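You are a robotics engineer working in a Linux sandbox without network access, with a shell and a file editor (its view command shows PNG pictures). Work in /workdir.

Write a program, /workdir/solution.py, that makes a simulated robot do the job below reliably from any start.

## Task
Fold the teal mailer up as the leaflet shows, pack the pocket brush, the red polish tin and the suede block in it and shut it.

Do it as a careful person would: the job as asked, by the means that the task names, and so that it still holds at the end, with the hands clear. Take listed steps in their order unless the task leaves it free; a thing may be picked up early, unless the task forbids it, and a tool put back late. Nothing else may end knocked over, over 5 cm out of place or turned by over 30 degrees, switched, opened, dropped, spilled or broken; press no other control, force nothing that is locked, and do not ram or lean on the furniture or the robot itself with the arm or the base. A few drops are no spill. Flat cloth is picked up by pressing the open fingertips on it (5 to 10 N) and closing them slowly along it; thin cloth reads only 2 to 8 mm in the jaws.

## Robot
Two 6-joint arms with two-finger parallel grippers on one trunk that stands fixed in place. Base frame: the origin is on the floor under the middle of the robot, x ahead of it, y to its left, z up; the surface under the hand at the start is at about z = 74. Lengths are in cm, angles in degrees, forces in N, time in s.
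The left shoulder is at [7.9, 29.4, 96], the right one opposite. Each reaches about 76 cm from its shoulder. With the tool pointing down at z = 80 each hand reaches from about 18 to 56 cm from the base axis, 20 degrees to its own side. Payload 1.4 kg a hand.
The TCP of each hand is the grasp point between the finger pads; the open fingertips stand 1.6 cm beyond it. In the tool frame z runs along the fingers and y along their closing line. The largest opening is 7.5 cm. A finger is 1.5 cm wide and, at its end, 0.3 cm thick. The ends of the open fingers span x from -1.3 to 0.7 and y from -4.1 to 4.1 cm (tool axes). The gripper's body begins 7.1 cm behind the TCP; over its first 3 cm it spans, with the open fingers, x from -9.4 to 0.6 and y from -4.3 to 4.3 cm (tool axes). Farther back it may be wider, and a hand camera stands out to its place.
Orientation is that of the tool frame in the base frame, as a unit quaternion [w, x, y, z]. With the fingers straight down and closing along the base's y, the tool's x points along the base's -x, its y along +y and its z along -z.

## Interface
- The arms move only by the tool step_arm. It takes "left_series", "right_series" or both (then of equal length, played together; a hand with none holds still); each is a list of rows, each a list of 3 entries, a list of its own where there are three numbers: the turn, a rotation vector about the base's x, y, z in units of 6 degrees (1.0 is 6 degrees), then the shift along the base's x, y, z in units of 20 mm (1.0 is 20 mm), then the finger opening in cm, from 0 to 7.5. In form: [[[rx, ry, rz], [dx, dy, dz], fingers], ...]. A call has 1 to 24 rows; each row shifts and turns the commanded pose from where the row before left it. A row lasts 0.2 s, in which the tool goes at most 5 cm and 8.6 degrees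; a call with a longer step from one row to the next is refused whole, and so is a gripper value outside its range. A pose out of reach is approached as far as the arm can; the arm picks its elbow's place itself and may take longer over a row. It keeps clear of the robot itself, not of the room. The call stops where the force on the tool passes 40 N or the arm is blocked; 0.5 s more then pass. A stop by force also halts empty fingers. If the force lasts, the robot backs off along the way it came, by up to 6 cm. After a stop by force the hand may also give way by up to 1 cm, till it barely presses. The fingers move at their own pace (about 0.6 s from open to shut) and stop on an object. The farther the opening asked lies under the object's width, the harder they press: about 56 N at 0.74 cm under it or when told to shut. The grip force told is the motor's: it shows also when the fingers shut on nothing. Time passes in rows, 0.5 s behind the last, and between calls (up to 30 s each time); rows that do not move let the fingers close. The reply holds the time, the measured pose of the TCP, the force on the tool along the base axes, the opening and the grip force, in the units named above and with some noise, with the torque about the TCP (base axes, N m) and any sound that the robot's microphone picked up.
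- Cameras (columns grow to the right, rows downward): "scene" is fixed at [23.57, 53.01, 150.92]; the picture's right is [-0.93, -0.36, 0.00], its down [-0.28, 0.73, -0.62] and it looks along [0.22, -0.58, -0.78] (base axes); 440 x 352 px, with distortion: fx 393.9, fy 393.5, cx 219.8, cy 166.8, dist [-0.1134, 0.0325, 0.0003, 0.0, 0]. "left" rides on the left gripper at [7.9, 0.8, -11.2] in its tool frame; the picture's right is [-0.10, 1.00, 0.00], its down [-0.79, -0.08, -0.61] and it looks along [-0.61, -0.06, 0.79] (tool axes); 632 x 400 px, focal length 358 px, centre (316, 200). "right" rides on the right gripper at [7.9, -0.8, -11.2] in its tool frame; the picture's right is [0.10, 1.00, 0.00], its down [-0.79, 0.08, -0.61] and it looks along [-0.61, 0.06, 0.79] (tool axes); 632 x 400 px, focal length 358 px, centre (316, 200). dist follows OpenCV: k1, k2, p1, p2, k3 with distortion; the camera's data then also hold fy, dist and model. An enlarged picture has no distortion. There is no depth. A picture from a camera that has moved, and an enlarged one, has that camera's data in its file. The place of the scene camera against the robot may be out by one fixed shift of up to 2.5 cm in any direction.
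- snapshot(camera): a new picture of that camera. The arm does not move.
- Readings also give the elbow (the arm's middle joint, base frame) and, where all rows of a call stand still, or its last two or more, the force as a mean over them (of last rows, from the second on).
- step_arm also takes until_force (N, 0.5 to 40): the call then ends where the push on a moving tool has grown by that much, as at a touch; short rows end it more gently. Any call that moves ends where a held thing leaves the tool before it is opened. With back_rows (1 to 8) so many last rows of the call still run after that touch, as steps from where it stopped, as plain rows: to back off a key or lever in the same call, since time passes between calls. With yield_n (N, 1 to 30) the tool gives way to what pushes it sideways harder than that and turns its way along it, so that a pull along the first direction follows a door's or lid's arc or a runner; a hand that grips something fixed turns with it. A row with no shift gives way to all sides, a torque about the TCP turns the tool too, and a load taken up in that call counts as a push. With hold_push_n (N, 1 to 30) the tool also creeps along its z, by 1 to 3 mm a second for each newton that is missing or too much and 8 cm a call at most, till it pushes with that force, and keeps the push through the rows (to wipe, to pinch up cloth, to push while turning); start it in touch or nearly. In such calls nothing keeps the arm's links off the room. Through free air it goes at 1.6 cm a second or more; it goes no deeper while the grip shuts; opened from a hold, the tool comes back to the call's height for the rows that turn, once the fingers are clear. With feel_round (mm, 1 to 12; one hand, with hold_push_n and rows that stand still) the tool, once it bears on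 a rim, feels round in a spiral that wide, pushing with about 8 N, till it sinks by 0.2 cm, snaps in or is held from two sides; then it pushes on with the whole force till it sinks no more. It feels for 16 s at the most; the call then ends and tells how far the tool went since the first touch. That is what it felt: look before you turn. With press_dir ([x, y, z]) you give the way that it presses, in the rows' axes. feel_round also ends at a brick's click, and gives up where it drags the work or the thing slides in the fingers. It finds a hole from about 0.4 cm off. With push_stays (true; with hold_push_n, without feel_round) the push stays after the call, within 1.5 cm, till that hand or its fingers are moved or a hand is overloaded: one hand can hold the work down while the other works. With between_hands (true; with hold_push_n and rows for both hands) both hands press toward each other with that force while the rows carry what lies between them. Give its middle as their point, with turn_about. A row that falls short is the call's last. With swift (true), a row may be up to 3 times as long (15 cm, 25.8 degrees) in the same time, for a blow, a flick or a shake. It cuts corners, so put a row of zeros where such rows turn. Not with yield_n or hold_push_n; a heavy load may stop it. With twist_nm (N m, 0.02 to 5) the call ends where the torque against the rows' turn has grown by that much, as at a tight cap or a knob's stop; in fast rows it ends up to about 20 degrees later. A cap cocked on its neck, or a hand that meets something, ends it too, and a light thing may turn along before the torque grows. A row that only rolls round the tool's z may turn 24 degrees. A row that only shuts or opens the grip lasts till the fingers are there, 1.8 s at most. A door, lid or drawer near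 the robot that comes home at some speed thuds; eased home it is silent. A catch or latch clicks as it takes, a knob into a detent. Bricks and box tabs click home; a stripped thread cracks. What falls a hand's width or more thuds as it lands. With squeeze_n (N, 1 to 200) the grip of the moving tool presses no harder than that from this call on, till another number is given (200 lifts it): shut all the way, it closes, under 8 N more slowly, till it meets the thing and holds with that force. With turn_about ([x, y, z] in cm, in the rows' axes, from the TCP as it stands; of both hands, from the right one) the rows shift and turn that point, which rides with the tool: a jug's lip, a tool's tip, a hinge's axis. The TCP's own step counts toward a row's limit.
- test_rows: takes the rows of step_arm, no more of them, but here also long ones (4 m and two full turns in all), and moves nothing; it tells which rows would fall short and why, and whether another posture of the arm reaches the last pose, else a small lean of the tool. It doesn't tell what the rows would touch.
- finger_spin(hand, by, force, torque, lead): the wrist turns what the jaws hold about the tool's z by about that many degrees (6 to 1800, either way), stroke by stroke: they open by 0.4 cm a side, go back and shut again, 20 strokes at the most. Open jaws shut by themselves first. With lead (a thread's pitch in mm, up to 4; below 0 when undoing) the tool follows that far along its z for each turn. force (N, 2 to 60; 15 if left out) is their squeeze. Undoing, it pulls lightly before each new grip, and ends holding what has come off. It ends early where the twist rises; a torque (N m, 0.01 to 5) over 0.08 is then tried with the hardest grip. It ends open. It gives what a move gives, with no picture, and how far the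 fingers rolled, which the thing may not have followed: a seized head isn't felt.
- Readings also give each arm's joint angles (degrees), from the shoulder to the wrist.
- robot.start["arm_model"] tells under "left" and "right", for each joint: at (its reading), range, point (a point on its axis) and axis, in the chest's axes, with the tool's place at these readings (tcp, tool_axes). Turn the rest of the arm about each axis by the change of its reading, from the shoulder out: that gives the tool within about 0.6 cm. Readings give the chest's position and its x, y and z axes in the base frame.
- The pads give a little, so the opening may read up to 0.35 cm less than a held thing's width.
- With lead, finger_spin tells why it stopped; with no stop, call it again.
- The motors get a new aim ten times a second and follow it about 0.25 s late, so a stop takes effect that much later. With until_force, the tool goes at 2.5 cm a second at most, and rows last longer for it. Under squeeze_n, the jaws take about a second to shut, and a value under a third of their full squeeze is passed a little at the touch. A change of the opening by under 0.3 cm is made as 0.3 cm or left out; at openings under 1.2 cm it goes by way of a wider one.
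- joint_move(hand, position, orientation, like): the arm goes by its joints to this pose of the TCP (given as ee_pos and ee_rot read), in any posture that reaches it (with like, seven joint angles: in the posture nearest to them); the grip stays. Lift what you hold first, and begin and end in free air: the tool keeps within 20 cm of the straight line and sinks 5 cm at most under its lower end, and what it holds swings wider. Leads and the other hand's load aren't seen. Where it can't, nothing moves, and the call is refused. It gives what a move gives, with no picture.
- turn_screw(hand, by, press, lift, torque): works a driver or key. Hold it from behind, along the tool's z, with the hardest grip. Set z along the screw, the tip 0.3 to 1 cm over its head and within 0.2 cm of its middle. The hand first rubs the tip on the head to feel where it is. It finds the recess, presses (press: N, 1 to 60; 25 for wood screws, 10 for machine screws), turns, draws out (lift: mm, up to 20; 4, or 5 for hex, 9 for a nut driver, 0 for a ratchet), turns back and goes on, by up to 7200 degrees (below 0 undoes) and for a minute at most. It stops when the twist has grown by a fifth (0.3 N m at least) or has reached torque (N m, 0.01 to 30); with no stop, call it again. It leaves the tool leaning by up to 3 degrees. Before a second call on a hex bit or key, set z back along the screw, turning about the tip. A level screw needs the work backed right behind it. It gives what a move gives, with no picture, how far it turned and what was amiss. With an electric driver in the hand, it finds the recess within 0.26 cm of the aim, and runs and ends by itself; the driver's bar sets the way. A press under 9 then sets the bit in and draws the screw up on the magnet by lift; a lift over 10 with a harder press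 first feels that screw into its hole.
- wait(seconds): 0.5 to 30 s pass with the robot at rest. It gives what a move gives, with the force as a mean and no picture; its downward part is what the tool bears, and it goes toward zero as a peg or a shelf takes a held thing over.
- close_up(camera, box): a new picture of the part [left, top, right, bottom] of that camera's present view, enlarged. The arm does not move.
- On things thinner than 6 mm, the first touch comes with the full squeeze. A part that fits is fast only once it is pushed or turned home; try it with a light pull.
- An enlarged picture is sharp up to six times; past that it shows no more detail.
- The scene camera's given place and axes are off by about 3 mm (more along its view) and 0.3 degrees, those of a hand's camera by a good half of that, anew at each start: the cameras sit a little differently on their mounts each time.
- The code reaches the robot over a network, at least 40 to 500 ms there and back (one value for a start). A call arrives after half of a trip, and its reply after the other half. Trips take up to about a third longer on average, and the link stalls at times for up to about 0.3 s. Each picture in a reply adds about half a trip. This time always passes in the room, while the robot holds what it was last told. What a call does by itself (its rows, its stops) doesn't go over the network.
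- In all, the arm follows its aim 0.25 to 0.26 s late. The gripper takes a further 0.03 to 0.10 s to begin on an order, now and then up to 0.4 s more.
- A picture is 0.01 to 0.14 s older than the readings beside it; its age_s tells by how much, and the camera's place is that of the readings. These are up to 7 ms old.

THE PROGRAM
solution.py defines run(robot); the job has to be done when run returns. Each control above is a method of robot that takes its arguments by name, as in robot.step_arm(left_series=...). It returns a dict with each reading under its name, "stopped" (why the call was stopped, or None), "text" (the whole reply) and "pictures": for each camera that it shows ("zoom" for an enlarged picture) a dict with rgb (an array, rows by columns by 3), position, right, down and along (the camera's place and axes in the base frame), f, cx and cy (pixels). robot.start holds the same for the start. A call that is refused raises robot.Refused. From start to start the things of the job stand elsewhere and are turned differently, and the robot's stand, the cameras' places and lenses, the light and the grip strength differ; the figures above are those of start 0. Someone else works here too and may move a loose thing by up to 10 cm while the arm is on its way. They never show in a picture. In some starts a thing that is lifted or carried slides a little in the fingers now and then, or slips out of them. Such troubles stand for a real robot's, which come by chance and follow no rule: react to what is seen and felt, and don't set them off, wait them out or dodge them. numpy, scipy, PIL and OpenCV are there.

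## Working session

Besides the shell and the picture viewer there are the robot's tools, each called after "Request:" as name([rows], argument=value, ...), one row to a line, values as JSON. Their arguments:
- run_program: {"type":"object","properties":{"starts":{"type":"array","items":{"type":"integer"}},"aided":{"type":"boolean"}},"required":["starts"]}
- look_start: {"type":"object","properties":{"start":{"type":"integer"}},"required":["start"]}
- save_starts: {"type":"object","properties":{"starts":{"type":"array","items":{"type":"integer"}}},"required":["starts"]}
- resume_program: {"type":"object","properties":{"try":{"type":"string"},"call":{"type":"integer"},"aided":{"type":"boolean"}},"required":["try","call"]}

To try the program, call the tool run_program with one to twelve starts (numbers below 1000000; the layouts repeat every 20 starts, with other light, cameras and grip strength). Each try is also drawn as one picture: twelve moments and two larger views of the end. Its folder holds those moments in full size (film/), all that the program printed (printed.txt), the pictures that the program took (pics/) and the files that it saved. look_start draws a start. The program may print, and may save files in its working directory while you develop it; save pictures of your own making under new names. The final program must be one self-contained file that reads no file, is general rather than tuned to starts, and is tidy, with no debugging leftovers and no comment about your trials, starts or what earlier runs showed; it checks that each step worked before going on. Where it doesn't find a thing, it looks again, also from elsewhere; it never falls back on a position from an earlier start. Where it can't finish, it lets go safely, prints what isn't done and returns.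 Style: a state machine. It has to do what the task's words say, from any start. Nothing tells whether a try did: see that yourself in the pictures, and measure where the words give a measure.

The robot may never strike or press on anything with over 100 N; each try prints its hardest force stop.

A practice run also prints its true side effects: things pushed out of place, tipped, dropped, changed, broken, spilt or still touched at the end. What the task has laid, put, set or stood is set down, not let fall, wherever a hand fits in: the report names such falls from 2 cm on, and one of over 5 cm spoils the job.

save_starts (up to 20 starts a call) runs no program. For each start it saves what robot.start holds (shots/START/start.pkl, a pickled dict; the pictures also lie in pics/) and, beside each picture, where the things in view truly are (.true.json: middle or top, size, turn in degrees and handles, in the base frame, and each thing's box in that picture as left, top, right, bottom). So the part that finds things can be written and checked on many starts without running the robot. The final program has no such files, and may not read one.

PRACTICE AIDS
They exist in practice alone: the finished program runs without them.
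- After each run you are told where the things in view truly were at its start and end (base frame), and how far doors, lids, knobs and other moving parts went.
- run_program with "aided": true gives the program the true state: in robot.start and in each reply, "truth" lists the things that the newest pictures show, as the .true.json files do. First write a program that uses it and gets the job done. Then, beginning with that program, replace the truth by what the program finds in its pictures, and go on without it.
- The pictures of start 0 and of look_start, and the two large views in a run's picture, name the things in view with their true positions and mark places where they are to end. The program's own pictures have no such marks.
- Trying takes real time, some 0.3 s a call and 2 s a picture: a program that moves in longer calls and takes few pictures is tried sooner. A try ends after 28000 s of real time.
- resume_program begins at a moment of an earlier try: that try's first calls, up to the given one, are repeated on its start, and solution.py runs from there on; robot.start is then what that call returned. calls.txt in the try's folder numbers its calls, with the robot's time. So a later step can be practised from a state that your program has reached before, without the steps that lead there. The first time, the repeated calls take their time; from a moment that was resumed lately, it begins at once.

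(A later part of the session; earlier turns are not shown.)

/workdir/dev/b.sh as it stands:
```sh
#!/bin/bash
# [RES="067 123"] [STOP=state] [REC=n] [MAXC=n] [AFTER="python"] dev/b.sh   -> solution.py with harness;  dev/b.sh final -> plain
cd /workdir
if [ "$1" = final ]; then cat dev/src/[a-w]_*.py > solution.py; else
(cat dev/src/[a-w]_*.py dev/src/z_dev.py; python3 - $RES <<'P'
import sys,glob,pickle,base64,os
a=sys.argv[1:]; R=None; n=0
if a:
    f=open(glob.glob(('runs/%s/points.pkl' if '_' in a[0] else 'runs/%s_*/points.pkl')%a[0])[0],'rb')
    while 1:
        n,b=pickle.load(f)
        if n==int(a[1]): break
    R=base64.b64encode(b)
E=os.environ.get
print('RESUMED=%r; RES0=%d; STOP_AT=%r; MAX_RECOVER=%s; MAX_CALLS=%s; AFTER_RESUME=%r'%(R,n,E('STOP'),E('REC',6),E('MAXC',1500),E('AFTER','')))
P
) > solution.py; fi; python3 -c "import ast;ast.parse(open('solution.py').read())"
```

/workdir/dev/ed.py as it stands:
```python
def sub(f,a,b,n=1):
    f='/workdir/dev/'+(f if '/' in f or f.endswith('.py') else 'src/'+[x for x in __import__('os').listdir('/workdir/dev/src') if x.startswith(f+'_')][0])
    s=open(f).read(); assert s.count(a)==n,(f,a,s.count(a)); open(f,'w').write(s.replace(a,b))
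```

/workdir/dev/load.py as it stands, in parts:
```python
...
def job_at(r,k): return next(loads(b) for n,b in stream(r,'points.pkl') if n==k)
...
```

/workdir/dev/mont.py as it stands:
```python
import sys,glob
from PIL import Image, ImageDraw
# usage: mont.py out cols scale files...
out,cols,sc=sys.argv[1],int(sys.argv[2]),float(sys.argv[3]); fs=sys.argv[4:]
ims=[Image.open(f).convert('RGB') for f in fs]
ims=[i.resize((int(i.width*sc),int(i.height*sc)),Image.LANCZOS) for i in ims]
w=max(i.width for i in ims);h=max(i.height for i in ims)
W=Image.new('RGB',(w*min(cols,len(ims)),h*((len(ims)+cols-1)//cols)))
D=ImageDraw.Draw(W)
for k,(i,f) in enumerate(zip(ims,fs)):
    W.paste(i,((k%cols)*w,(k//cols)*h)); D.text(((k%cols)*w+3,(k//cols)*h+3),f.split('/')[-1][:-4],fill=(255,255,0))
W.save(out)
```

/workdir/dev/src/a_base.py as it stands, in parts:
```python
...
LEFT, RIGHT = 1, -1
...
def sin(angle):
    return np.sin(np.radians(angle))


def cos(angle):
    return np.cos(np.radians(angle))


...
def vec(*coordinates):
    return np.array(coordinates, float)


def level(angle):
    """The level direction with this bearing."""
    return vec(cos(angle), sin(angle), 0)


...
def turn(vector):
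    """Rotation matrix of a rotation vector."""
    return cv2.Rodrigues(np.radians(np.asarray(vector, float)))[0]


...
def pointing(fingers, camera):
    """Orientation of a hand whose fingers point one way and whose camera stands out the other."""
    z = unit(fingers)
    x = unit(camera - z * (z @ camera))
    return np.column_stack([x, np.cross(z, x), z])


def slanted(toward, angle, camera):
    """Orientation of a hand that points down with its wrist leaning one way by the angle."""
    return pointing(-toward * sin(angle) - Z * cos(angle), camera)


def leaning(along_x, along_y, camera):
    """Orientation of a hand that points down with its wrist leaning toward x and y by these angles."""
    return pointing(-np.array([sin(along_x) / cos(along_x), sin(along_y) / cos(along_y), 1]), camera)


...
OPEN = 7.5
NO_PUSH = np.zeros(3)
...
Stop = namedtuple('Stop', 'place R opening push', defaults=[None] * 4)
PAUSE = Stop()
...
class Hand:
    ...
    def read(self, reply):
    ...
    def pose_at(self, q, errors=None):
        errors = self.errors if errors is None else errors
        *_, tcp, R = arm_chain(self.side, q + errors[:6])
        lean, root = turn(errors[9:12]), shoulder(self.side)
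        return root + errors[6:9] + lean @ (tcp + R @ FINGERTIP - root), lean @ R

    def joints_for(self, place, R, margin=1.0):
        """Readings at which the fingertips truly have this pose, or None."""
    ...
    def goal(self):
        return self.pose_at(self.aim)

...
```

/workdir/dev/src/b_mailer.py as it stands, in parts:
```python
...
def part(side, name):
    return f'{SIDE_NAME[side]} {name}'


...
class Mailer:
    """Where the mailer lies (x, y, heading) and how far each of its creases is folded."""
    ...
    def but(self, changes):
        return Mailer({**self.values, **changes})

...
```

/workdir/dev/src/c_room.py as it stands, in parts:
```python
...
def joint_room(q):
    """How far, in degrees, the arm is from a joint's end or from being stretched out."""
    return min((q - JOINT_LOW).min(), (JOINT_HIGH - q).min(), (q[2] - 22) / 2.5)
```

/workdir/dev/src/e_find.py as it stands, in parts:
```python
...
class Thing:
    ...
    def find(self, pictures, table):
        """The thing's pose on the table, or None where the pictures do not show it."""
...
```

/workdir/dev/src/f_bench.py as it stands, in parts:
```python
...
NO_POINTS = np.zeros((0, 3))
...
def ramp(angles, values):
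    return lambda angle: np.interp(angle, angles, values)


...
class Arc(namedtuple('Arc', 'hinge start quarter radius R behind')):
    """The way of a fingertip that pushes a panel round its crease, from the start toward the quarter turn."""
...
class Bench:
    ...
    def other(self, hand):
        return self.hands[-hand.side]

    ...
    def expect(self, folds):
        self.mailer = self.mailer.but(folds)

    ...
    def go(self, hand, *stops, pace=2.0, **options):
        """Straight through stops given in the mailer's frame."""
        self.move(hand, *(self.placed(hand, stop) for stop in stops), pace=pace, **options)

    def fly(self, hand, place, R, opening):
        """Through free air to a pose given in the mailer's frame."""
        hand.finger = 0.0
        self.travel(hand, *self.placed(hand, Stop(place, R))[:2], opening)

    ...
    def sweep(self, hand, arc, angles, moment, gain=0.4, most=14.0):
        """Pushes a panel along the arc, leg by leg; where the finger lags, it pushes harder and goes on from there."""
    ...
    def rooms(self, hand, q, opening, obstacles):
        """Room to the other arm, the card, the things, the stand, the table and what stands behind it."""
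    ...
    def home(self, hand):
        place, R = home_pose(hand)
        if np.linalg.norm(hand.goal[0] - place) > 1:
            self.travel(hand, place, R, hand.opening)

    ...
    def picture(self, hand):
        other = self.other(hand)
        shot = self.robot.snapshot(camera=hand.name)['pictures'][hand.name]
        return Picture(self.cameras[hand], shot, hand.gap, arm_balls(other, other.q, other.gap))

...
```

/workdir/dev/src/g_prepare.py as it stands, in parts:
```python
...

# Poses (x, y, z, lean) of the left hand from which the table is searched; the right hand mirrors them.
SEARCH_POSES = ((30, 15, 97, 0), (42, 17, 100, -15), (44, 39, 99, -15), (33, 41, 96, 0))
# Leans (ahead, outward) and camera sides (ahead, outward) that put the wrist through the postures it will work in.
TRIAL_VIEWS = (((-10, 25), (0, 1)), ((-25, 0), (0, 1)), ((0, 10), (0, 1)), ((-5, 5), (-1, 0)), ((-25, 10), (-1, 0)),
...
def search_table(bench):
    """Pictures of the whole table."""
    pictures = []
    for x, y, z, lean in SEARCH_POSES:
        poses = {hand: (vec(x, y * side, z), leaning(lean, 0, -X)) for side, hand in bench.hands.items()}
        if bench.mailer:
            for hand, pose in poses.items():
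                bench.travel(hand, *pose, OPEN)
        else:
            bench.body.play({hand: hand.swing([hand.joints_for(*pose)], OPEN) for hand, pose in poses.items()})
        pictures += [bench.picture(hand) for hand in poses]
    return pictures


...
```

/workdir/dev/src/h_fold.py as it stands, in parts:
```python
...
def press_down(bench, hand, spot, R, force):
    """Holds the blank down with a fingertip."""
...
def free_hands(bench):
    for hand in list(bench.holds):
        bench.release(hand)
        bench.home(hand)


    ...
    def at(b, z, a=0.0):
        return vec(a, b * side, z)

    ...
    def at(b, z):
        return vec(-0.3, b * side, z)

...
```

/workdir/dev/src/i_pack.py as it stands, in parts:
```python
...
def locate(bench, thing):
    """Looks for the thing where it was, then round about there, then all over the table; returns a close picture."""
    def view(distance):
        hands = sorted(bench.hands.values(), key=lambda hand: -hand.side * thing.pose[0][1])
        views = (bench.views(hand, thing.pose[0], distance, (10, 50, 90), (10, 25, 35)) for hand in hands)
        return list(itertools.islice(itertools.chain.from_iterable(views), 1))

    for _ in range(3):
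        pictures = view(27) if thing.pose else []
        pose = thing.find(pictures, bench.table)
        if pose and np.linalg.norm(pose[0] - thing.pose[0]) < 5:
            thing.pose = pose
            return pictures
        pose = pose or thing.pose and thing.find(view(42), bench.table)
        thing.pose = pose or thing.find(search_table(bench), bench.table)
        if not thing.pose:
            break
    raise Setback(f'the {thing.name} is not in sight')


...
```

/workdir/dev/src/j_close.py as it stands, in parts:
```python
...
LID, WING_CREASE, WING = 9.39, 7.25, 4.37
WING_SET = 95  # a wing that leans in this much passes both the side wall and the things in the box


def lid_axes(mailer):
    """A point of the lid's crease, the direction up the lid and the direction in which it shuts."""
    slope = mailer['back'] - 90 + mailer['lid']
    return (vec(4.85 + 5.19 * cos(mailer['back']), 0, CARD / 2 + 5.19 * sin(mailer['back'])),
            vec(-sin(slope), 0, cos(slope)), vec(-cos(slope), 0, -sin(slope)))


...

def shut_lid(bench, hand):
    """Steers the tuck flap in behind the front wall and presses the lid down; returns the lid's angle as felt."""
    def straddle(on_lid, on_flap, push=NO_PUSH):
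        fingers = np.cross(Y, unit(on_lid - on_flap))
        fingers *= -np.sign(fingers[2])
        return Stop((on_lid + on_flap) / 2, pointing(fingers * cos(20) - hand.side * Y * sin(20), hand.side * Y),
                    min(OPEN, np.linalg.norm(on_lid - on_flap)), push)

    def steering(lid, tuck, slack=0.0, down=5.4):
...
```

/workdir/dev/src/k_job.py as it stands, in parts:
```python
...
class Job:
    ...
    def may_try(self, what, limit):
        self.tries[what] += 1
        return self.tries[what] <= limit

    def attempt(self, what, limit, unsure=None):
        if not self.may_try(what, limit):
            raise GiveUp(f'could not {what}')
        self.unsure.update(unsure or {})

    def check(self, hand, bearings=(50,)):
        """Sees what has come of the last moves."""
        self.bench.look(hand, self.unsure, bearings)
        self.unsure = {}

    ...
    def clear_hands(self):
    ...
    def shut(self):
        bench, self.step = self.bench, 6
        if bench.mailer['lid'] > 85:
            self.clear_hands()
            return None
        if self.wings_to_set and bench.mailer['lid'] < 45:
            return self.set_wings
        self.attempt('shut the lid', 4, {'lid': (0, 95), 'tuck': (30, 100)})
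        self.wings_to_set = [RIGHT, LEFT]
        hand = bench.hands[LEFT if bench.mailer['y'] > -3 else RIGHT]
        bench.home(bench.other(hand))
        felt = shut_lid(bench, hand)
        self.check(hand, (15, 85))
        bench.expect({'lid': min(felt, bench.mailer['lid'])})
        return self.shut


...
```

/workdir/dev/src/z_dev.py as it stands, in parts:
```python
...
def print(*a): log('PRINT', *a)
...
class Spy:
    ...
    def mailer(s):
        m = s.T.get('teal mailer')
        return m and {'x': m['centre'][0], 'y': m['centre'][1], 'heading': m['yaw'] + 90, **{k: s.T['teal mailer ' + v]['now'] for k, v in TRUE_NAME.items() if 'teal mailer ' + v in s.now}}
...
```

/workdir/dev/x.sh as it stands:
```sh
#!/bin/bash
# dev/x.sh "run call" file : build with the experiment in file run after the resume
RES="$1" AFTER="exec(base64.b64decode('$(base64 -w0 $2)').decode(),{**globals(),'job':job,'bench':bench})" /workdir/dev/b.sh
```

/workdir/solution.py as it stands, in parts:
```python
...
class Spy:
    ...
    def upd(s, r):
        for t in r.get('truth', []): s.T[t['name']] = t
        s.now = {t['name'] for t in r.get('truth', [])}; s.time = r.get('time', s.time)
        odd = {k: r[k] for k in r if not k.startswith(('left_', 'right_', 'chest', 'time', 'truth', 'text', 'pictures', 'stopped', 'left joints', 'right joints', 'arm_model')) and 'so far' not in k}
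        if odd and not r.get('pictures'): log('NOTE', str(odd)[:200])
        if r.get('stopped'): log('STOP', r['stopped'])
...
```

```bash
cd /workdir && sed -i "s/and 'so far' not in k}/and 'so far' not in k and 'head' not in k}/" dev/src/z_dev.py; ls runs/092_start35/pics | grep png | sed -n 28,42p | tr '\n' ' '; echo; ls runs/092_start50/pics | grep png | sed -n 34,50p | tr '\n' ' '; grep -E " (locate|calib|pick|SETB)" runs/092_start35/log.txt | cut -c1-150 | head -14;  grep -E " (locate|calib|pick|SETB)" runs/092_start50/log.txt | cut -c1-150 | head; cat dev/load.py
```

```text
070_right.png 074_left.png 075_right.png 079_left.png 080_right.png 083_left.png 084_right.png 089_left.png 092_left.png 096_left.png 097_right.png 100_left.png 101_right.png 105_left.png 106_right.png 
083_left.png 084_right.png 087_left.png 088_right.png 092_left.png 093_right.png 097_left.png 098_right.png 100_right.png 103_right.png 105_right.png 107_right.png 114_right.png 117_right.png 119_right.png 121_right.png 135_right.png 36  calibrate_on_blank brush[42.5 24.8 48 ]d[0.7 0 0 ] tin[40.6 -27.8 5.3]d[0.5 -0.2 0 ] block? [-0.3 -0.5 -0.2 0.2 -1.3 -0.2] [0.1 0.5 0.2 -2 0.3 0.9
38  locate brush[42.9 24.7 47.5]d[1.1 -0.1 -0.5] tin[40.6 -27.8 5.3]d[0.5 -0.2 0 ] block?
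38  pick pocket brush left cost 0.5 lean 20 out -132 open 5.6
51  locate brush[41.7 41 1.8]d[0.8 0.3 1.8] tin[40.6 -27.8 5.3]d[0.5 -0.2 0 ] block?
69  locate brush[41.7 41 1.8]d[0.8 0.3 1.8] tin[40.6 -27.8 5.3]d[0.5 -0.2 0 ] block?
69 SETBACK the suede block is not in sight ['advance', 'clear_way', 'locate']
91  locate brush[41.7 41 1.8]d[0.8 0.3 1.8] tin[40.6 -27.8 5.3]d[0.5 -0.2 0 ] block?
91 SETBACK the suede block is not in sight ['advance', 'clear_way', 'locate']
113  locate brush[41.7 41 1.8]d[0.8 0.3 1.8] tin[40.6 -27.8 5.3]d[0.5 -0.2 0 ] block?
113 SETBACK the suede block is not in sight ['advance', 'clear_way', 'locate']
135  locate brush[41.7 41 1.8]d[0.8 0.3 1.8] tin[40.6 -27.8 5.3]d[0.5 -0.2 0 ] block?
135 SETBACK the suede block is not in sight ['advance', 'clear_way', 'locate']
157  locate brush[41.7 41 1.8]d[0.8 0.3 1.8] tin[40.6 -27.8 5.3]d[0.5 -0.2 0 ] block?
157 SETBACK the suede block is not in sight ['advance', 'clear_way', 'locate']
46  calibrate_on_blank brush[51.6 18.2 31.1]d[0.3 -0.8 -0.9] tin[60.9 -32.9 9.7]d[-0.1 -0.9 0 ] block[64.5 -5 113.8]d[0.4 -1 1.8] [0 0.3 0.4 -0.9 -2.2
48  locate brush[51.7 18.2 31.8]d[0.4 -0.8 -0.2] tin[60.9 -32.9 9.7]d[-0.1 -0.9 0 ] block[64.5 -5 113.8]d[0.4 -1 1.8]
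48  pick pocket brush left cost 0.5 lean 20 out -148 open 5.6
61  locate brush[60.3 29.1 149.2]d[0.6 -0.9 -0.8] tin[60.9 -32.9 9.7]d[-0.1 -0.9 0 ] block[64.5 -5 113.8]d[0.4 -1 1.8]
91  locate brush[60.3 29.1 149.2]d[0.6 -0.9 -0.8] tin[60.9 -32.9 9.7]d[-0.1 -0.9 0 ] block[64.9 -4.7 112.9]d[0.8 -0.7 0.9]
91 SETBACK the suede block is not in sight ['advance', 'clear_way', 'locate']
101  locate brush[60.3 29.1 149.2]d[0.6 -0.9 -0.8] tin[60.9 -32.9 9.7]d[-0.1 -0.9 0 ] block[64.9 -4.6 111.9]d[0.8 -0.6 -0.1]
101  pick suede block right cost 2.2 lean 46 out -158 open 7.5
114  locate brush[60.3 29.1 149.2]d[0.6 -0.9 -0.8] tin[60.9 -32.9 9.7]d[-0.1 -0.9 0 ] block[62.2 -21.1 58.4]d[0.5 -0.8 -2.6]
175  calibrate_on_blank brush[60.5 29.5 -14.7]d[0.8 -0.5 15.3] tin[60.7 -32.7 -2.9]d[-0.3 -0.7 0 ] block[61.5 -21.5 74.8]d[-0.2 -1.2 13.8] [0 0.2 0.4 
import os,sys
os.makedirs('/tmp/dry',exist_ok=True); os.chdir('/tmp/dry'); RESUMED=None; RES0=0
exec(open('/workdir/dev/lib.py').read()); exec(compile(open('/workdir/dev/src/z_dev.py').read(),'z_dev','exec'))
import builtins; print=builtins.print; np.set_printoptions(precision=2,suppress=True,linewidth=170)
for _k,_v in _ORIG.items(): _G[_k]=_v
def rundir(r): return sorted(glob.glob('/workdir/runs/%s*'%r))[0]
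def stream(r,name):
    f=open(rundir(r)+'/'+name,'rb')
    while 1:
        try: yield pickle.load(f)
        except EOFError: return
def jobs(r):
    for n,b in stream(r,'points.pkl'): yield n,loads(b)
def job_at(r,k): return next(loads(b) for n,b in stream(r,'points.pkl') if n==k)
def resumed(r): return int(next(stream(r,'points.pkl'))[0]>0 and not glob.glob(rundir(r)+'/pics/000_*'))
def pic(r,t):
    n,cam,q,gap,arm=t; p=Picture.__new__(Picture); p.n=n; p.camera,p.q,p.gap,p.other_arm=cam,q,gap,arm
    p.rgb=cv2.imread(sorted((f for f in glob.glob(rundir(r)+'/pics/*.png') if '/000_' not in f),key=lambda f:int(os.path.basename(f).split('_')[0]))[n+resumed(r)])[...,::-1].copy(); p.develop(); return p
OFFS={}
def seen(r):
    for b in stream(r,'seen.pkl'): yield loads(b)
def shot(r,n,job,gap=7.5):
    import json
    f=glob.glob(rundir(r)+'/pics/%03d_*.png'%n)[0]; s=json.load(open(f[:-4]+'.json')); s['rgb']=cv2.imread(f)[...,::-1].copy()
    for k in ('position','right','down','along'): s[k]=np.array(s[k])
    b=job.bench; h=b.hands[1 if 'left' in f else -1]; o=b.other(h)
    return Picture(b.cameras[h],s,gap,arm_balls(o,o.q,o.gap))
def draw(p,pts,col=(0,0,255),im=None):
    im=p.rgb[...,::-1].copy() if im is None else im; cv2.polylines(im,[np.int32(hull(p.pixels(pts)))],True,col,1); return im
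```

```bash
cd /workdir && sed -n 75,340p dev/src/i_pack.py; python3 dev/mont.py view/a.png 2 0.8 runs/092_start35/pics/070_right.png runs/092_start35/pics/084_right.png runs/092_start50/pics/100_right.png runs/092_start50/pics/103_right.png; ls runs/092_start50/pics | grep png | sed -n 22,35p | tr '\n' ' '
```

```text
        pose = pose or thing.pose and thing.find(view(42), bench.table)
        thing.pose = pose or thing.find(search_table(bench), bench.table)
        if not thing.pose:
            break
    raise Setback(f'the {thing.name} is not in sight')


def pick_up(bench, thing, grasp, pictures):
    """Grips the thing, which the pictures show, and lifts it a little."""
    hand, out = grasp.hand, way_out(grasp.R)
    hand.finger = 0.0
    bench.travel(hand, grasp.place + 8 * out, grasp.R, grasp.opening)
    judges = [thing.judge(picture, bench.mailer) for picture in [bench.picture(hand)] + pictures]
    score, seen = thing.fitted(judges[:1], thing.pose, (X, Y), Z)
    elsewhere = score > max(0.3, 2.2 * judges[0](thing.pose)) and np.linalg.norm(seen[0] - thing.pose[0]) > 1.5
    if score < -0.1 or elsewhere:
        raise Setback(f'the {thing.name} has been moved')
    place = grasp.place + thing.fitted(judges, thing.pose, (X, Y), Z)[1][0] - thing.pose[0]
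    bench.move(hand, Stop(place + 3 * out))
    bench.move(hand, Stop(place), pace=1)
    bench.move(hand, Stop(opening=0), *[PAUSE] * 5, squeeze_n=GRIP_SQUEEZE)
    bench.loads[hand] = thing, grasp.held
    if not 1.2 < hand.gap < grasp.width + 0.35:
        let_go(bench, hand)
        raise Setback(f'the fingers missed the {thing.name}')
    bench.move(hand, Stop(place + Z), Stop(place + 4.5 * out), pace=1.2)


def resting(thing, held, R, spot):
    """The hand's place at which the thing in it rests on the spot."""
    points = thing.points(held) @ R.T
    return spot - [*points[:, :2].mean(axis=0), points[:, 2].min()]


def let_go(bench, hand, spare=1.6):
    """Opens the fingers by so much and draws them up from the thing."""
    (thing, held), (place, R) = bench.loads.pop(hand), hand.pose
    x, y, _ = place + R @ held[0]
    thing.pose = thing.lying(x, y, bearing(R @ held[1] @ X))
    bench.move(hand, Stop(opening=min(OPEN, hand.gap + spare), push=NO_PUSH), PAUSE, PAUSE, squeeze_n=FULL_SQUEEZE)
    bench.move(hand, Stop(hand.goal[0] + 2 * Z), pace=1)


def blank_way(bench):
    """Points of the table that the mailer covers or has yet to be shoved across."""
    if bench.mailer['back'] > 45:
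        return bench.mailer.points()
    way = on_the_way(bench.mailer, steps_to(bench.mailer, sideways_goal(bench)), 10)
    return np.vstack([mailer.points()[::2] for mailer in way])


def in_work_area(points):
    return any(((points[:, 0] > near) & (points[:, 0] < far) & (abs(points[:, 1]) < half)).any()
               for near, far, half in WORK_AREAS)


def in_the_way(bench, thing):
    if lies_sideways(bench):
        return in_work_area(thing.points())
    return cdist(thing.points(), blank_way(bench)).min() < 3.5


def parking(bench, thing, grasp):
    """The hand's pose for setting the thing down out of the way and handy for packing, or None."""
    obstacles, taken, options = bench.surroundings(thing), cKDTree(blank_way(bench)), []
    for x, y, angle in itertools.product(range(24, 64, 3), range(-49, 50, 3), range(90, 271, 30)):
        R = slanted(level(angle), grasp.lean, level(angle))
        place = resting(thing, grasp.held, R, vec(x, y, TABLE))
        pose = place + R @ grasp.held[0], R @ grasp.held[1]
        near = np.linalg.norm(pose[0] - thing.pose[0]) + abs(angle - 180) / 6
        options.append((near + 100 * in_work_area((thing.points(pose) - pose[0]) * 1.3 + pose[0]), place, R, pose))
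    for _, place, R, pose in sorted(options, key=lambda option: option[0]):
        points = thing.points(pose)
        if (bench.table.margin(points) > 3 and bench.table.room(points) > 5 and taken.query(points)[0].min() > 5
                and room_between(np.pad(points, ((0, 0), (0, 1))), obstacles[2]) > 4
                and awkwardness(bench, grasp.hand, place, R, grasp.opening, obstacles) < 0.4
                and packing_grasp(bench, thing, pose)):
            return place, R
    return None


def set_down(bench, hand, place, R):
    bench.travel(hand, place + 4.5 * way_out(R), R, 0)
    bench.move(hand, Stop(place + Z), Stop(place - 0.1 * Z), pace=1)
    let_go(bench, hand)
    bench.move(hand, Stop(place + 8 * way_out(R)))


def drag(bench, thing, goal):
    """Slides the thing toward the goal, with the fingertips pressing on its top."""
    step = (goal - thing.pose[0]) * [1, 1, 0]
    step *= min(1, 12 / np.linalg.norm(step))
    top, obstacles = thing.pose[0] + (thing.size[2] / 2 + 0.3) * Z + 0.6 * unit(step), bench.surroundings(thing)
    options = [(hand, slanted(level(angle), lean, level(angle))) for hand in bench.hands.values()
               for angle in range(0, 360, 20) for lean in (20, 38, 49)]
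    costs = [sum(awkwardness(bench, hand, place, R, 0, obstacles) for place in (top, top + step)) for hand, R in options]
    if min(costs) == np.inf:
        raise Setback(f'the {thing.name} is out of reach')
    hand, R = options[np.argmin(costs)]
    hand.finger = 0.0
    bench.travel(hand, top + 8 * way_out(R), R, 0)
    bench.move(hand, Stop(top + Z))
    bench.move(hand, Stop(top, push=-6 * Z), Stop(top + step, push=2 * unit(step) - 6 * Z), Stop(push=NO_PUSH),
               Stop(top + step + 8 * way_out(R)), pace=1)
    thing.pose = thing.pose[0] + step, thing.pose[1]


def put_aside(bench, thing, pictures):
    """Moves the thing to where it is out of the way and can be gripped for packing."""
    options = grasps(bench, thing, thing.pose, (20, 5, 32, 40, 46), (0, -20, 20), (0, -10, 10),
                     lengthwise=not in_box(bench, thing.pose[0]))
    for hand in dict.fromkeys(grasp.hand for grasp in options):
        grasp = next(grasp for grasp in options if grasp.hand is hand)
        spot = parking(bench, thing, grasp)
        if spot:
            pick_up(bench, thing, grasp, pictures)
            set_down(bench, hand, *spot)
            return
    if in_box(bench, thing.pose[0]):
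        drag(bench, thing, bench.mailer.at(vec(0.5, 0.6 * bench.mailer.own(thing.pose[0])[1], 0)))
    else:
        drag(bench, thing, vec(40, 38 if thing.pose[0][1] > 0 else -38, TABLE))


# ---------------------------------------------------------------- packing

# Where the things lie in the box, side by side, so that wings and tuck flap find room along the walls.
SLOTS = {'pocket brush': 4.7, 'red polish tin': -0.1, 'suede block': -4.6}
FINGER_ROOM, WIDEST, WING_ROOM = 0.6, 6.8, 7.0
COMING_DOWN, STAYING = 0.5, 1.1  # toward the back wall, which lines a long thing up


def side_reach(bench, thing):
    """How far from the middle of the box the thing reaches toward a side wall."""
    return abs(bench.mailer.own(thing.points())[:, 1]).max()


def views_into_box(bench):
    """A picture from each side; each hand's calibration is shifted so that both see the box at one place."""
    pictures, places = [], []
    for hand in bench.hands.values():
        bench.home(bench.other(hand))
        for picture in itertools.islice(bench.views(hand, bench.mailer.at(2 * Z), 31, (70, 40), (0, 10, 20)), 1):
            if bench.follow([picture], {}):
                pictures.append(picture)
                places.append(bench.mailer.place)
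    if not pictures or np.linalg.norm(places[0] - places[-1]) > 1.8:
        raise Setback('the box has been moved')
    for picture, place in zip(pictures, places):
        picture.camera.hand.errors[6:9] += np.mean(places, axis=0) - place
        picture.develop()
    bench.follow(pictures, {})
    return pictures


def inspect_box(bench):
    """Notes which things lie well in the box, and returns the pictures; what lies under another thing stays noted."""
    pictures = views_into_box(bench)
    bench.packed = [thing for thing in bench.packed if any(
        np.linalg.norm(other.pose[0] - thing.pose[0] - 1.8 * Z) < 1.6 for other in bench.things if other.pose)]
    for thing in bench.things:
        if thing in bench.packed or not thing.pose or np.linalg.norm(thing.pose[0] - bench.mailer.place) > 20:
            continue
        judges = [thing.judge(picture, bench.mailer, bench.mailer.at(Z)) for picture in pictures]
        guesses = [thing.lying(*bench.mailer.at(vec(a, b, 0))[:2], bench.mailer['heading'] + angle, CARD)
                   for a in (-2, 0.4, 2.8) for b in np.arange(-6, 6.1, 1.2) for angle in range(0, 180, 30)]
        guess = max([thing.pose] + guesses, key=lambda pose: sum(judge(pose) for judge in judges))
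        score, pose = thing.fitted(judges, guess, (X, Y), Z)
        if score > 0.3 * len(judges):
            thing.pose, depths = pose, bench.mailer.own(thing.points(pose))[:, 0]
            if side_reach(bench, thing) < WING_ROOM and -4.5 < depths.min() and depths.max() < 5.3:
                bench.packed.append(thing)
    return pictures


def slot(bench, thing):
    """Where in the box the thing comes down and where it stays: beside the others if there is room, else on them."""
    wanted, half = SLOTS[thing.name], thing.size[1] / 2
    spans = [bench.mailer.own(other.points())[:, 1] for other in bench.packed]
    free = [(b, min([2.0] + [max(span.min() - b, b - span.max()) - half for span in spans]))
            for b in np.arange(half - WIDEST, WIDEST - half + 0.01, 0.1)]
    free = [(b, room) for b, room in free if room > FINGER_ROOM]
    if not free:
        base = max(bench.packed, key=lambda other: other.size[1])
        on_top = vec(COMING_DOWN, np.clip(bench.mailer.own(base.pose[0])[1], -3.5, 3.5), CARD + base.size[2])
        return on_top, on_top
    b = min(free, key=lambda entry: abs(entry[0] - wanted) - 1.5 * min(entry[1], 1.2))[0]
    staying = wanted if abs(b - wanted) < 1.6 else np.clip(b, half - 6.1, 6.1 - half)
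    return vec(COMING_DOWN, b, CARD), vec(STAYING, staying, CARD)


def pack(bench, thing, grasp, pictures):
    hand, watcher = grasp.hand, bench.other(grasp.hand)
    down, end = slot(bench, thing)
    upright = slanted(-X, grasp.lean, -X)
    roll = np.sign(down[1]) * np.interp(abs(down[1]) + thing.size[1] / 2, [4.8, WIDEST], [0, 15])
    R, over = turn(roll * X) @ upright, vec(-1.2, down[1], 6.6)
    end = end - thing.size[2] / 2 * sin(roll) * Y
    came_from_box = in_box(bench, thing.pose[0])
    pick_up(bench, thing, grasp, pictures)
    if came_from_box:
        bench.move(hand, Stop(hand.goal[0] + 2.5 * Z))
    else:
        bench.fly(hand, resting(thing, grasp.held, upright, vec(-2, 17 * hand.side, 4.5)), upright, 0)
    bench.look(watcher, bearings=(90,))
    if not came_from_box:
        bench.go(hand, Stop(resting(thing, grasp.held, upright, vec(-2, 12 * hand.side, 6.8)), upright))
    bench.go(hand, Stop(resting(thing, grasp.held, R, over), R))

    views = [bench.picture(watcher), bench.picture(hand)]
    if not bench.follow(views[:1], {}):
        raise Setback('the box is not seen under the hand')
    place, axes = hand.pose
    carried = place + axes @ grasp.held[0], axes @ grasp.held[1]
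    score, seen = thing.fitted([thing.judge(view, bench.mailer, carried[0]) for view in views], carried,
                               (axes[:, 0], axes[:, 2]), axes[:, 1])
    held = (axes.T @ (seen[0] - place), axes.T @ seen[1]) if score > 0.5 else grasp.held
    bench.loads[hand] = thing, held
    if np.linalg.norm(held[0] - grasp.held[0]) > 1.3 or np.linalg.norm(turn_between(held[1], grasp.held[1])) > 22:
        raise Setback(f'the {thing.name} has slid in the fingers')

    def at(spot):
        return resting(thing, held, R, spot)

    bench.go(hand, Stop(at(vec(*down[:2], 6.2))), Stop(at(down + 0.7 * Z)), Stop(at(end + 0.6 * Z)), pace=0.8)
    bench.settle(hand)
    bench.move(hand, Stop(hand.goal[0] - 0.7 * Z), pace=0.8)
    let_go(bench, hand, spare=0.9)
    thing.pose = thing.pose[0] + end[2] * Z, thing.pose[1]
    bench.go(hand, Stop(at(end + vec(-0.3, 0, 6))), Stop(at(end + vec(-4, 0, 9))))


def shift_inward(bench, thing):
    """Wedges the fingertips down between a side wall and the thing, and pushes that in so that the wing finds room."""
    def at(b, z):
        return vec(max(a, -0.5), b * hand.side, z)

    a, across, _ = bench.mailer.own(thing.pose[0])
    hand = bench.hands[LEFT if across > 0 else RIGHT]
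    backer, R = bench.other(hand), turn(14 * hand.side * X) @ slanted(-X, PACKING_LEAN, -X)
    bench.fly(backer, at(-13, 6), leaning(0, 45 * backer.side, -X), 0)
    bench.take_hold(backer, 'outside', lift_off)
    bench.go(backer, Stop(at(-8.9, 1.8)), Stop(at(-8.6, 1.8)), pace=1)
    bench.fly(hand, at(6, 4) + 6 * way_out(R), R, 0)
    bench.go(hand, Stop(at(6.3, 4.5)), Stop(at(7.4, 3.2)), Stop(at(7.4, 1.0)), PAUSE, pace=0.7)
    bench.go(hand, Stop(at(6.1, 1.0)), PAUSE, Stop(at(6.6, 1.2)), Stop(at(6.4, 4)), Stop(at(6, 4) + 6 * way_out(R)),
             pace=0.7)
    free_hands(bench)


def put_down_load(bench, hand):
    """Sets down what the hand carries, clear of the box, or notes where it lost it."""
    thing, held = bench.loads[hand]
    place, R = hand.goal
    if hand.gap < 1.2:
        let_go(bench, hand)
        return
    if np.linalg.norm(place - bench.mailer.place) < 16:
        bench.move(hand, Stop(place + max(0, TABLE + 8.5 - place[2]) * Z))
    thing.pose = place + R @ held[0], R @ held[1]
    lean = np.degrees(np.arccos(-R[2, 2]))
    spot = parking(bench, thing, Grasp(0, hand, place, R, lean, hand.gap, min(OPEN, hand.gap + 1.6), held))
    set_down(bench, hand, *(spot or (resting(thing, held, R, vec(*thing.pose[0][:2], TABLE)), R)))
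041_right.png 044_right.png 046_right.png 048_right.png 050_right.png 053_right.png 056_left.png 058_left.png 072_left.png 075_right.png 077_right.png 079_right.png 083_left.png 084_right.png 
```

View /workdir/view/a.png

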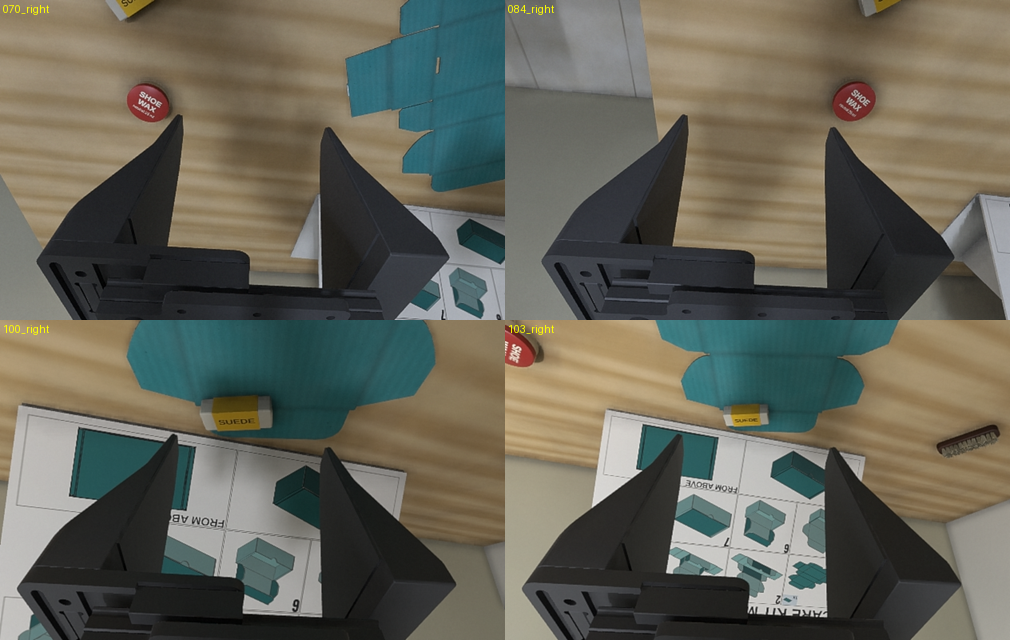

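```bash
cd /workdir && cat > /tmp/e1.py <<'E'
exec(open('/workdir/dev/ed.py').read())
sub('i', '''        pictures = view(27) if thing.pose else []
        pose = thing.find(pictures, bench.table)
        if pose and np.linalg.norm(pose[0] - thing.pose[0]) < 5:
            thing.pose = pose
            return pictures
        pose = pose or thing.pose and thing.find(view(42), bench.table)
''', '''        pictures, pose = [], None
        for distance in (27, 42):
            if thing.pose and not pose:
                pictures += view(distance)
                pose = thing.find(pictures, bench.table)
        if pose and np.linalg.norm(pose[0] - thing.pose[0]) < 5:
            thing.pose = pose
            return pictures
''')
sub('i', "returns a close picture.", "returns close pictures.")
s=open('/workdir/dev/src/j_close.py').read()
s=s[:s.index('def shut_lid')]+'''def straddling(hand, place, rise, opening, push=NO_PUSH):
    """A stop with the fingers closing across the lid's edge, on a line that rises toward the back by this angle."""
    fingers = vec(sin(rise), 0, -cos(rise))
    return Stop(place, pointing(fingers * cos(20) - hand.side * Y * sin(20), hand.side * Y), opening, push)


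def steer_tuck(bench, hand):
    """Pinches lid and tuck flap into a sharp V and brings that down behind the front wall."""
    (crease, *_), lean = lid_axes(bench.mailer), max(0, bench.mailer['lid'] - 1.5)
    stops = [straddling(hand, crease + turn(-share * lean * Y) @ (vec(a, 0, z) - crease), rise + share * lean / 2, gap)
             for a, z, rise, gap, share in STEERING]
    place, R, opening, _ = stops[0]
    bench.fly(hand, place + 5 * Z, R, opening)
    bench.go(hand, Stop(place + 0.5 * Z))
    bench.go(hand, *stops, PAUSE, pace=0.75)


def press_lid(bench, hand, steered):
    """Presses the lid down, its flap being inside; returns the lid's angle as felt."""
    def pressing(lid, push, rise=-8, distance=6.5):
        crease, up, inward = lid_axes(bench.mailer.but({'lid': lid}))
        on_lid = crease + distance * up - 0.25 * inward
        return straddling(hand, on_lid - 2.5 * vec(cos(rise), 0, sin(rise)), rise, 5, push)

    if steered:
        bench.go(hand, pressing(73, -2 * Z, 5, 6), PAUSE, PAUSE)
    else:
        bench.fly(hand, pressing(73, NO_PUSH).place + 5 * Z, *pressing(73, NO_PUSH)[1:3])
    bench.go(hand, pressing(73, -2 * Z))
    bench.go(hand, *(stop for angle in (80, 86, 91) for stop in (pressing(angle, -2 * Z), PAUSE)), pace=0.5)
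    bench.go(hand, Stop(push=-7 * Z), PAUSE, PAUSE)
    reached = 91 - np.degrees(max(0, hand.pose[0][2] - hand.goal[0][2]) / 6.5)
    bench.go(hand, Stop(push=NO_PUSH), Stop(vec(-3, 0, 12)), pace=0.7)
    bench.expect({'back': 91.5, 'lid': reached, 'tuck': 179 - reached, part(LEFT, 'wing'): 90, part(RIGHT, 'wing'): 90})
    return reached


def reopen_lid(bench, hand):
    """Bends a lid that hangs half shut back to upright, while the other hand bears on a side wall."""
    holder, (crease, *_), start = bench.other(hand), lid_axes(bench.mailer), bench.mailer['lid']
    press_down(bench, holder, vec(-1, 7.5 * holder.side, 5.0), slanted(holder.side * Y, 58, -X), 9)
    arc = Arc(crease + 1.5 * hand.side * Y, -X, Z, 8.2, slanted(-X, 66, hand.side * Y), 0.4)
    below = arc.place(76 - max(start, 45))
    bench.fly(hand, below - 9 * X - 0.5 * Z, arc.R, 0)
    bench.go(hand, Stop(below - 3 * X - Z), Stop(below), pace=1.2)
    bench.sweep(hand, arc, (76 - max(start, 45), 60, 90, 110, 125), ramp([45, 90], [0, 12]))
    bench.go(hand, *arc.stops(125, 60, step=16), Stop(arc.place(60) - 9 * X))
    bench.expect({'lid': 8, 'tuck': 60, part(LEFT, 'wing'): 92, part(RIGHT, 'wing'): 92})
    free_hands(bench)
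'''
s=s.replace('''things in the box
''','''things in the box
# The way (x, z, rise of the closing line, opening) that the hand is told while it steers the tuck flap. It runs below
# the card, so that the arm's give makes the push. The last number is how much of a leaning lid's lean it takes up.
STEERING = ((4.0, 16.2, 6, 3.7, 1), (3.7, 13.8, 7, 4.3, 1), (2.9, 12.1, 11, 3.5, 0.8), (1.0, 10.9, 18, 2.3, 0.5),
            (-1.0, 9.5, 27, 2.3, 0.2), (-2.8, 7.8, 38, 2.3, 0), (-4.2, 5.6, 44, 1.7, 0))
''',1)
open('/workdir/dev/src/j_close.py','w').write(s)
sub('k','''        if bench.mailer['lid'] > 85:
            self.clear_hands()
            return None
        if self.wings_to_set and bench.mailer['lid'] < 45:
            return self.set_wings
        self.attempt('shut the lid', 4, {'lid': (0, 95), 'tuck': (30, 100)})
        self.wings_to_set = [RIGHT, LEFT]
        hand = bench.hands[LEFT if bench.mailer['y'] > -3 else RIGHT]
        bench.home(bench.other(hand))
        felt = shut_lid(bench, hand)
''','''        lid, hand = bench.mailer['lid'], bench.hands[LEFT if bench.mailer['y'] > -3 else RIGHT]
        if lid > 85:
            self.clear_hands()
            return None
        tucked = lid > 62 and bench.mailer['tuck'] > 85 and self.may_try('press the lid again', 2)
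        if not tucked and lid > 20 and self.may_try('open the lid again', 5):
            self.unsure.update({'lid': (-25, 70), 'tuck': (30, 100)})
            reopen_lid(bench, hand)
            self.check(hand, (25, 80))
            return self.shut
        if not tucked and self.wings_to_set:
            return self.set_wings
        self.attempt('shut the lid', 6, {'lid': (0, 95), 'tuck': (30, 115)})
        self.wings_to_set = [RIGHT, LEFT]
        bench.home(bench.other(hand))
        if not tucked:
            steer_tuck(bench, hand)
        felt = press_lid(bench, hand, not tucked)
''')
E
python3 /tmp/e1.py; cat > /tmp/t4.py <<'E'
exec(open('/workdir/dev/load.py').read())
job=job_at('092_start35',69); b=job.bench; h=b.hands[1]; cam=b.cameras[h]; h.errors[:]=0
pts=np.array([(x,y,75) for x in range(18,70,3) for y in range(0,55,3)],float)
def cover(x,y,z,lean):
    R=leaning(lean,0,-X); q=h.joints_for(vec(x,y,z),R)
    if q is None: print('no',x,y,z,lean); return np.zeros(len(pts),bool)
    eye,ax=cam.pose_at(q,h.errors); c=(pts-eye)@ax; u=316+358*c[:,0]/c[:,2]; v=200+358*c[:,1]/c[:,2]
    print((x,y,z,lean),'jr %.0f'%joint_room(q),b.rooms(h,q,OPEN,[NO_POINTS]*3)[3].round(1))
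    return (u>40)&(u<592)&(v>30)&((v<150)|(v<300)&(u>250)&(u<400))
def show(ps):
    c=sum(cover(*p).astype(int) for p in ps).reshape(18,19)
    for x,r in zip(range(18,70,3),c): print(x,''.join(str(k) if k else '.' for k in r))
show(SEARCH_POSES+((31,30,94,20),))
for p in ((31,30,94,25),(30,28,92,25),(30,30,95,15)): cover(*p)
for hh in b.hands.values():
  for x in (43,48,52):
    m=Mailer({'x':x,'y':0,'heading':0}); R=slanted(hh.side*Y,58,-X); arc=Arc(vec(4.85,1.5*hh.side,5.27),-X,Z,8.2,slanted(-X,66,hh.side*Y),.4)
    qs=[hh.joints_for(m.at(vec(-1,7.5*hh.side,5.4)-k*R[:,2]),R) for k in (0,10)]+[hh.joints_for(m.at(p),arc.R) for p in (arc.place(23)-9*X-.5*Z,arc.place(23),arc.place(90),arc.place(125),arc.place(60)-9*X)]
    print(hh.name,x,[None if q is None else (round(joint_room(q)),round(b.rooms(hh,q,0,[NO_POINTS]*3)[3])) for q in qs])
E
python3 /tmp/t4.py
```

```text
(30, 15, 97, 0) jr 10 12.1
(42, 17, 100, -15) jr 14 12.5
(44, 39, 99, -15) jr 16 12.5
(33, 41, 96, 0) jr 12 12.2
no 31 30 94 20
18 ...................
21 ...................
24 ...................
27 ...................
30 1111111............
33 1111112222222211...
36 1111122222222211111
39 1111222222222221111
42 ...1112222222221111
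45 ..111111...11111111
48 11211111...111111..
51 11223333222322111..
54 1123333322233333211
57 1133333322333333211
60 1233333332333333311
63 1233333332333333311
66 .112222221333333321
69 ..11222221222233311
no 31 30 94 25
no 30 28 92 25
(30, 30, 95, 15) jr 3 12.3
left 43 [(31, 14), (29, 13), (26, -3), (34, 3), (36, 11), (33, 13), (29, 2)]
left 48 [(25, 14), (22, 14), (30, -1), (38, 6), (33, 14), (29, 14), (33, 4)]
left 52 [(18, 15), (14, 15), (34, 3), (35, 9), (29, 14), (25, 15), (37, 8)]
right 43 [(31, 14), (29, 14), (27, -3), (35, 3), (36, 11), (33, 14), (30, 2)]
right 48 [(24, 14), (21, 14), (32, -1), (37, 6), (32, 14), (28, 14), (35, 4)]
right 52 [(17, 15), (13, 15), (35, 3), (35, 9), (29, 14), (24, 15), (38, 8)]
```

```bash
cd /workdir && cat > /tmp/e1.py <<'E'
exec(open('/workdir/dev/ed.py').read())
sub('g','''# Poses (x, y, z, lean) of the left hand from which the table is searched; the right hand mirrors them.
SEARCH_POSES = ((30, 15, 97, 0), (42, 17, 100, -15), (44, 39, 99, -15), (33, 41, 96, 0))
''','''# Poses (x, y, z, lean, camera's bearing) of the left hand from which the table is searched; the right mirrors them.
SEARCH_POSES = ((30, 15, 97, 0, 180), (42, 17, 100, -15, 180), (44, 39, 99, -15, 180), (33, 41, 96, 0, 180),
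                (30, 44, 97, 0, 90), (30, 27, 97, 0, 90))
''')
sub('g','''    for x, y, z, lean in SEARCH_POSES:
        poses = {hand: (vec(x, y * side, z), leaning(lean, 0, -X)) for side, hand in bench.hands.items()}
''','''    for x, y, z, lean, camera in SEARCH_POSES:
        poses = {hand: (vec(x, y * side, z), leaning(lean, 0, level(camera * side)))
                 for side, hand in bench.hands.items()}
''')
sub('j','''    arc = Arc(crease + 1.5 * hand.side * Y, -X, Z, 8.2, slanted(-X, 66, hand.side * Y), 0.4)
    below = arc.place(76 - max(start, 45))
    bench.fly(hand, below - 9 * X - 0.5 * Z, arc.R, 0)
    bench.go(hand, Stop(below - 3 * X - Z), Stop(below), pace=1.2)
    bench.sweep(hand, arc, (76 - max(start, 45), 60, 90, 110, 125), ramp([45, 90], [0, 12]))
    bench.go(hand, *arc.stops(125, 60, step=16), Stop(arc.place(60) - 9 * X))
''','''    arc = Arc(crease + 1.5 * hand.side * Y, -X, Z, ramp([15, 35, 80], [10.8, 10.3, 8.2]),
              slanted(-X, 57, hand.side * Y), 0.4)
    first = max(3, 59 - start)
    bench.fly(hand, arc.place(first) - 3.5 * X + 3 * Z, arc.R, 0)
    bench.go(hand, Stop(arc.place(first) - 3 * X), Stop(arc.place(first)), pace=1.2)
    bench.sweep(hand, arc, (first, 60, 90, 110, 125), ramp([30, 80], [0, 12]))
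    bench.go(hand, *arc.stops(125, 45, step=16), Stop(arc.place(45) - 6 * X))
''')
E
python3 /tmp/e1.py; cat > /tmp/t4.py <<'E'
exec(open('/workdir/dev/load.py').read())
job=job_at('092_start35',69); b=job.bench; h=b.hands[1]; cam=b.cameras[h]; h.errors[:]=0
pts=np.array([(x,y,75) for x in range(18,36,3) for y in range(0,55,3)],float)
def cover(x,y,z,lean,c):
    R=leaning(lean,0,level(c)); q=h.joints_for(vec(x,y,z),R)
    if q is None: print('no',x,y,z,lean); return np.zeros(len(pts),bool)
    eye,ax=cam.pose_at(q,h.errors); c=(pts-eye)@ax; u=316+358*c[:,0]/c[:,2]; v=200+358*c[:,1]/c[:,2]
    print((x,y,z,lean),'jr %.0f'%joint_room(q),q.round(),b.rooms(h,q,OPEN,[NO_POINTS]*3)[3].round(1))
    return (u>40)&(u<592)&(v>30)&((v<150)|(v<300)&(u>250)&(u<400))
c=sum(cover(*p).astype(int) for p in SEARCH_POSES).reshape(6,19)
for x,r in zip(range(18,70,3),c): print(x,''.join(str(k) if k else '.' for k in r))
hh=h
for x in (41,43,48):
    m=Mailer({'x':x,'y':0,'heading':0}); arc=Arc(vec(4.85,1.5*hh.side,5.27),-X,Z,ramp([15, 35, 80], [10.8, 10.3, 8.2]),slanted(-X,57,hh.side*Y),.4)
    qs=[hh.joints_for(m.at(p),arc.R) for p in (arc.place(6)-3.5*X+3*Z,arc.place(6)-3*X,arc.place(90),arc.place(125),arc.place(45)-6*X)]
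    print(hh.name,x,[None if q is None else (round(joint_room(q)),round(b.rooms(hh,q,0,[NO_POINTS]*3)[3])) for q in qs])
E
python3 /tmp/t4.py; cat > /tmp/a1.py <<'E'
job.back_aim = 88
E
dev/x.sh "092_start42 502" /tmp/a1.py
```

```text
(30, 15, 97, 0) jr 10 [28. 11. 91. 78. 90. 28.] 12.1
(42, 17, 100, -15) jr 14 [20. 21. 71. 74. 95. 19.] 12.5
(44, 39, 99, -15) jr 16 [-13.  22.  72.  72.  87. -13.] 12.5
(33, 41, 96, 0) jr 12 [-19.  13.  91.  76.  90. -19.] 12.2
(30, 44, 97, 0) jr 6 [ -22.   -3.  106.   77.   90. -112.] 11.9
(30, 27, 97, 0) jr 11 [ 17.  -5. 108.  77.  90. -73.] 11.7
18 ..11111111..1111...
21 1122212222111111...
24 1122222222111111...
27 112222222211111....
30 223333322211111....
33 2233334444333321...
left 41 [(35, 1), (35, -2), (35, 12), (32, 14), (36, 4)]
left 43 [(36, 1), (37, -1), (34, 13), (31, 14), (37, 5)]
left 48 [(39, 4), (39, 3), (30, 14), (26, 14), (38, 7)]
```

Request:
resume_program(try="092_start42", call=502, aided=true)

```text
start 42: the program ran to its end; ended at 1520 s after 232 calls; force stops 0; side effects: none; picture: runs/096_start42/film.png
truly, at the start (base frame, cm): teal mailer middle [27.7, 1.3, 74.1], turned -120.0 degrees; pocket brush middle [59.6, 28.2, 75.0], turned -168.0 degrees; teal mailer inside top [28.0, 1.1, 74.2], turned -120.0 degrees; red polish tin middle [56.0, -24.0, 74.9], turned 126.0 degrees; suede block middle [38.0, -26.0, 74.9], turned -173.0 degrees; teal mailer right back ear middle [29.0, -11.0, 74.1], turned to 0.0 degrees (shut 90.0, open 0.0); teal mailer left outer wall middle [33.0, 10.5, 74.1], turned to -0.0 degrees (shut 90.0, open 0.0); teal mailer left wall top middle [34.4, 13.0, 74.1], turned to -0.0 degrees (shut 90.0, open 0.0); teal mailer right lid wing middle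 [36.0, -14.1, 74.1], turned to 0.0 degrees (shut 90.0, open 0.0); teal mailer left front ear middle [26.3, 13.5, 74.1], turned to -0.0 degrees (shut 90.0, open 0.0); teal mailer left inner wall middle [35.8, 15.4, 74.1], turned to -0.0 degrees (shut 90.0, open 0.0); teal mailer left back ear middle [38.9, 6.2, 74.1], turned to 0.0 degrees (shut 90.0, open 0.0); teal mailer right outer wall middle [22.3, -8.0, 74.1], turned to -0.0 degrees (shut 90.0, open 0.0); teal mailer right wall top middle [20.9, -10.5, 74.1], turned to -0.0 degrees (shut 90.0, open 0.0); teal mailer back wall middle [34.1, -2.5, 74.1], turned to -0.0 degrees (shut 90.0, open 0.0); teal mailer right inner wall middle [19.5, -12.8, 74.1], turned to -0.0 degrees (shut 90.0, open 0.0)
truly, at the end (base frame, cm): teal mailer left wall top middle [45.2, 7.9, 79.3], turned to 92.2 degrees (shut 90.0, open 0.0); teal mailer right wall top middle [45.9, -7.9, 79.3], turned to 96.2 degrees (shut 90.0, open 0.0); teal mailer left outer wall middle [45.2, 8.1, 76.7], turned to 89.5 degrees (shut 90.0, open 0.0); teal mailer right outer wall middle [45.9, -8.1, 76.7], turned to 89.5 degrees (shut 90.0, open 0.0); teal mailer left inner wall middle [45.3, 7.6, 76.8], turned to 87.0 degrees (shut 90.0, open 0.0); teal mailer right inner wall middle [45.9, -7.6, 76.7], turned to 83.0 degrees (shut 90.0, open 0.0); teal mailer left lid wing middle [45.2, 6.8, 77.3], turned to 101.9 degrees (shut 90.0, open 0.0); teal mailer right lid wing middle [45.8, -6.8, 77.3], turned to 103.3 degrees (shut 90.0, open 0.0); teal mailer front wall middle [40.7, -0.2, 76.7], turned to 89.4 degrees (shut 90.0, open 0.0); teal mailer tuck flap middle [40.9, -0.2, 76.8], turned to 89.1 degrees (shut 90.0, open 0.0); teal mailer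 lid middle [45.6, 0.0, 79.2], turned to 90.5 degrees (shut 90.0, open 0.0); teal mailer back wall middle [50.4, 0.2, 76.7], turned to 91.0 degrees (shut 90.0, open 0.0)
truly, parts that move: teal mailer right back ear turns from 90 (shut) to 0 (open) degrees: 0 at the start, -46.4 to 170.8 on the way, 89.4 at the end; teal mailer left outer wall turns from 90 (shut) to 0 (open) degrees: -0 at the start, -0 to 90.5 on the way, 89.5 at the end; teal mailer left wall top turns from 90 (shut) to 0 (open) degrees: -0 at the start, -0.1 to 102.9 on the way, 92.2 at the end; teal mailer right lid wing turns from 90 (shut) to 0 (open) degrees: 0 at the start, 0 to 172 on the way, 103.3 at the end; teal mailer left front ear turns from 90 (shut) to 0 (open) degrees: -0 at the start, -0 to 169.3 on the way, 89.4 at the end; teal mailer left inner wall turns from 90 (shut) to 0 (open) degrees: -0 at the start, -0 to 106.9 on the way, 87 at the end; teal mailer left back ear turns from 90 (shut) to 0 (open) degrees: 0 at the start, -46.3 to 172 on the way, 89.4 at the end; teal mailer right outer wall turns from 90 (shut) to 0 (open) degrees: -0 at the start, -0 to 90.5 on the way, 89.5 at the end
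```

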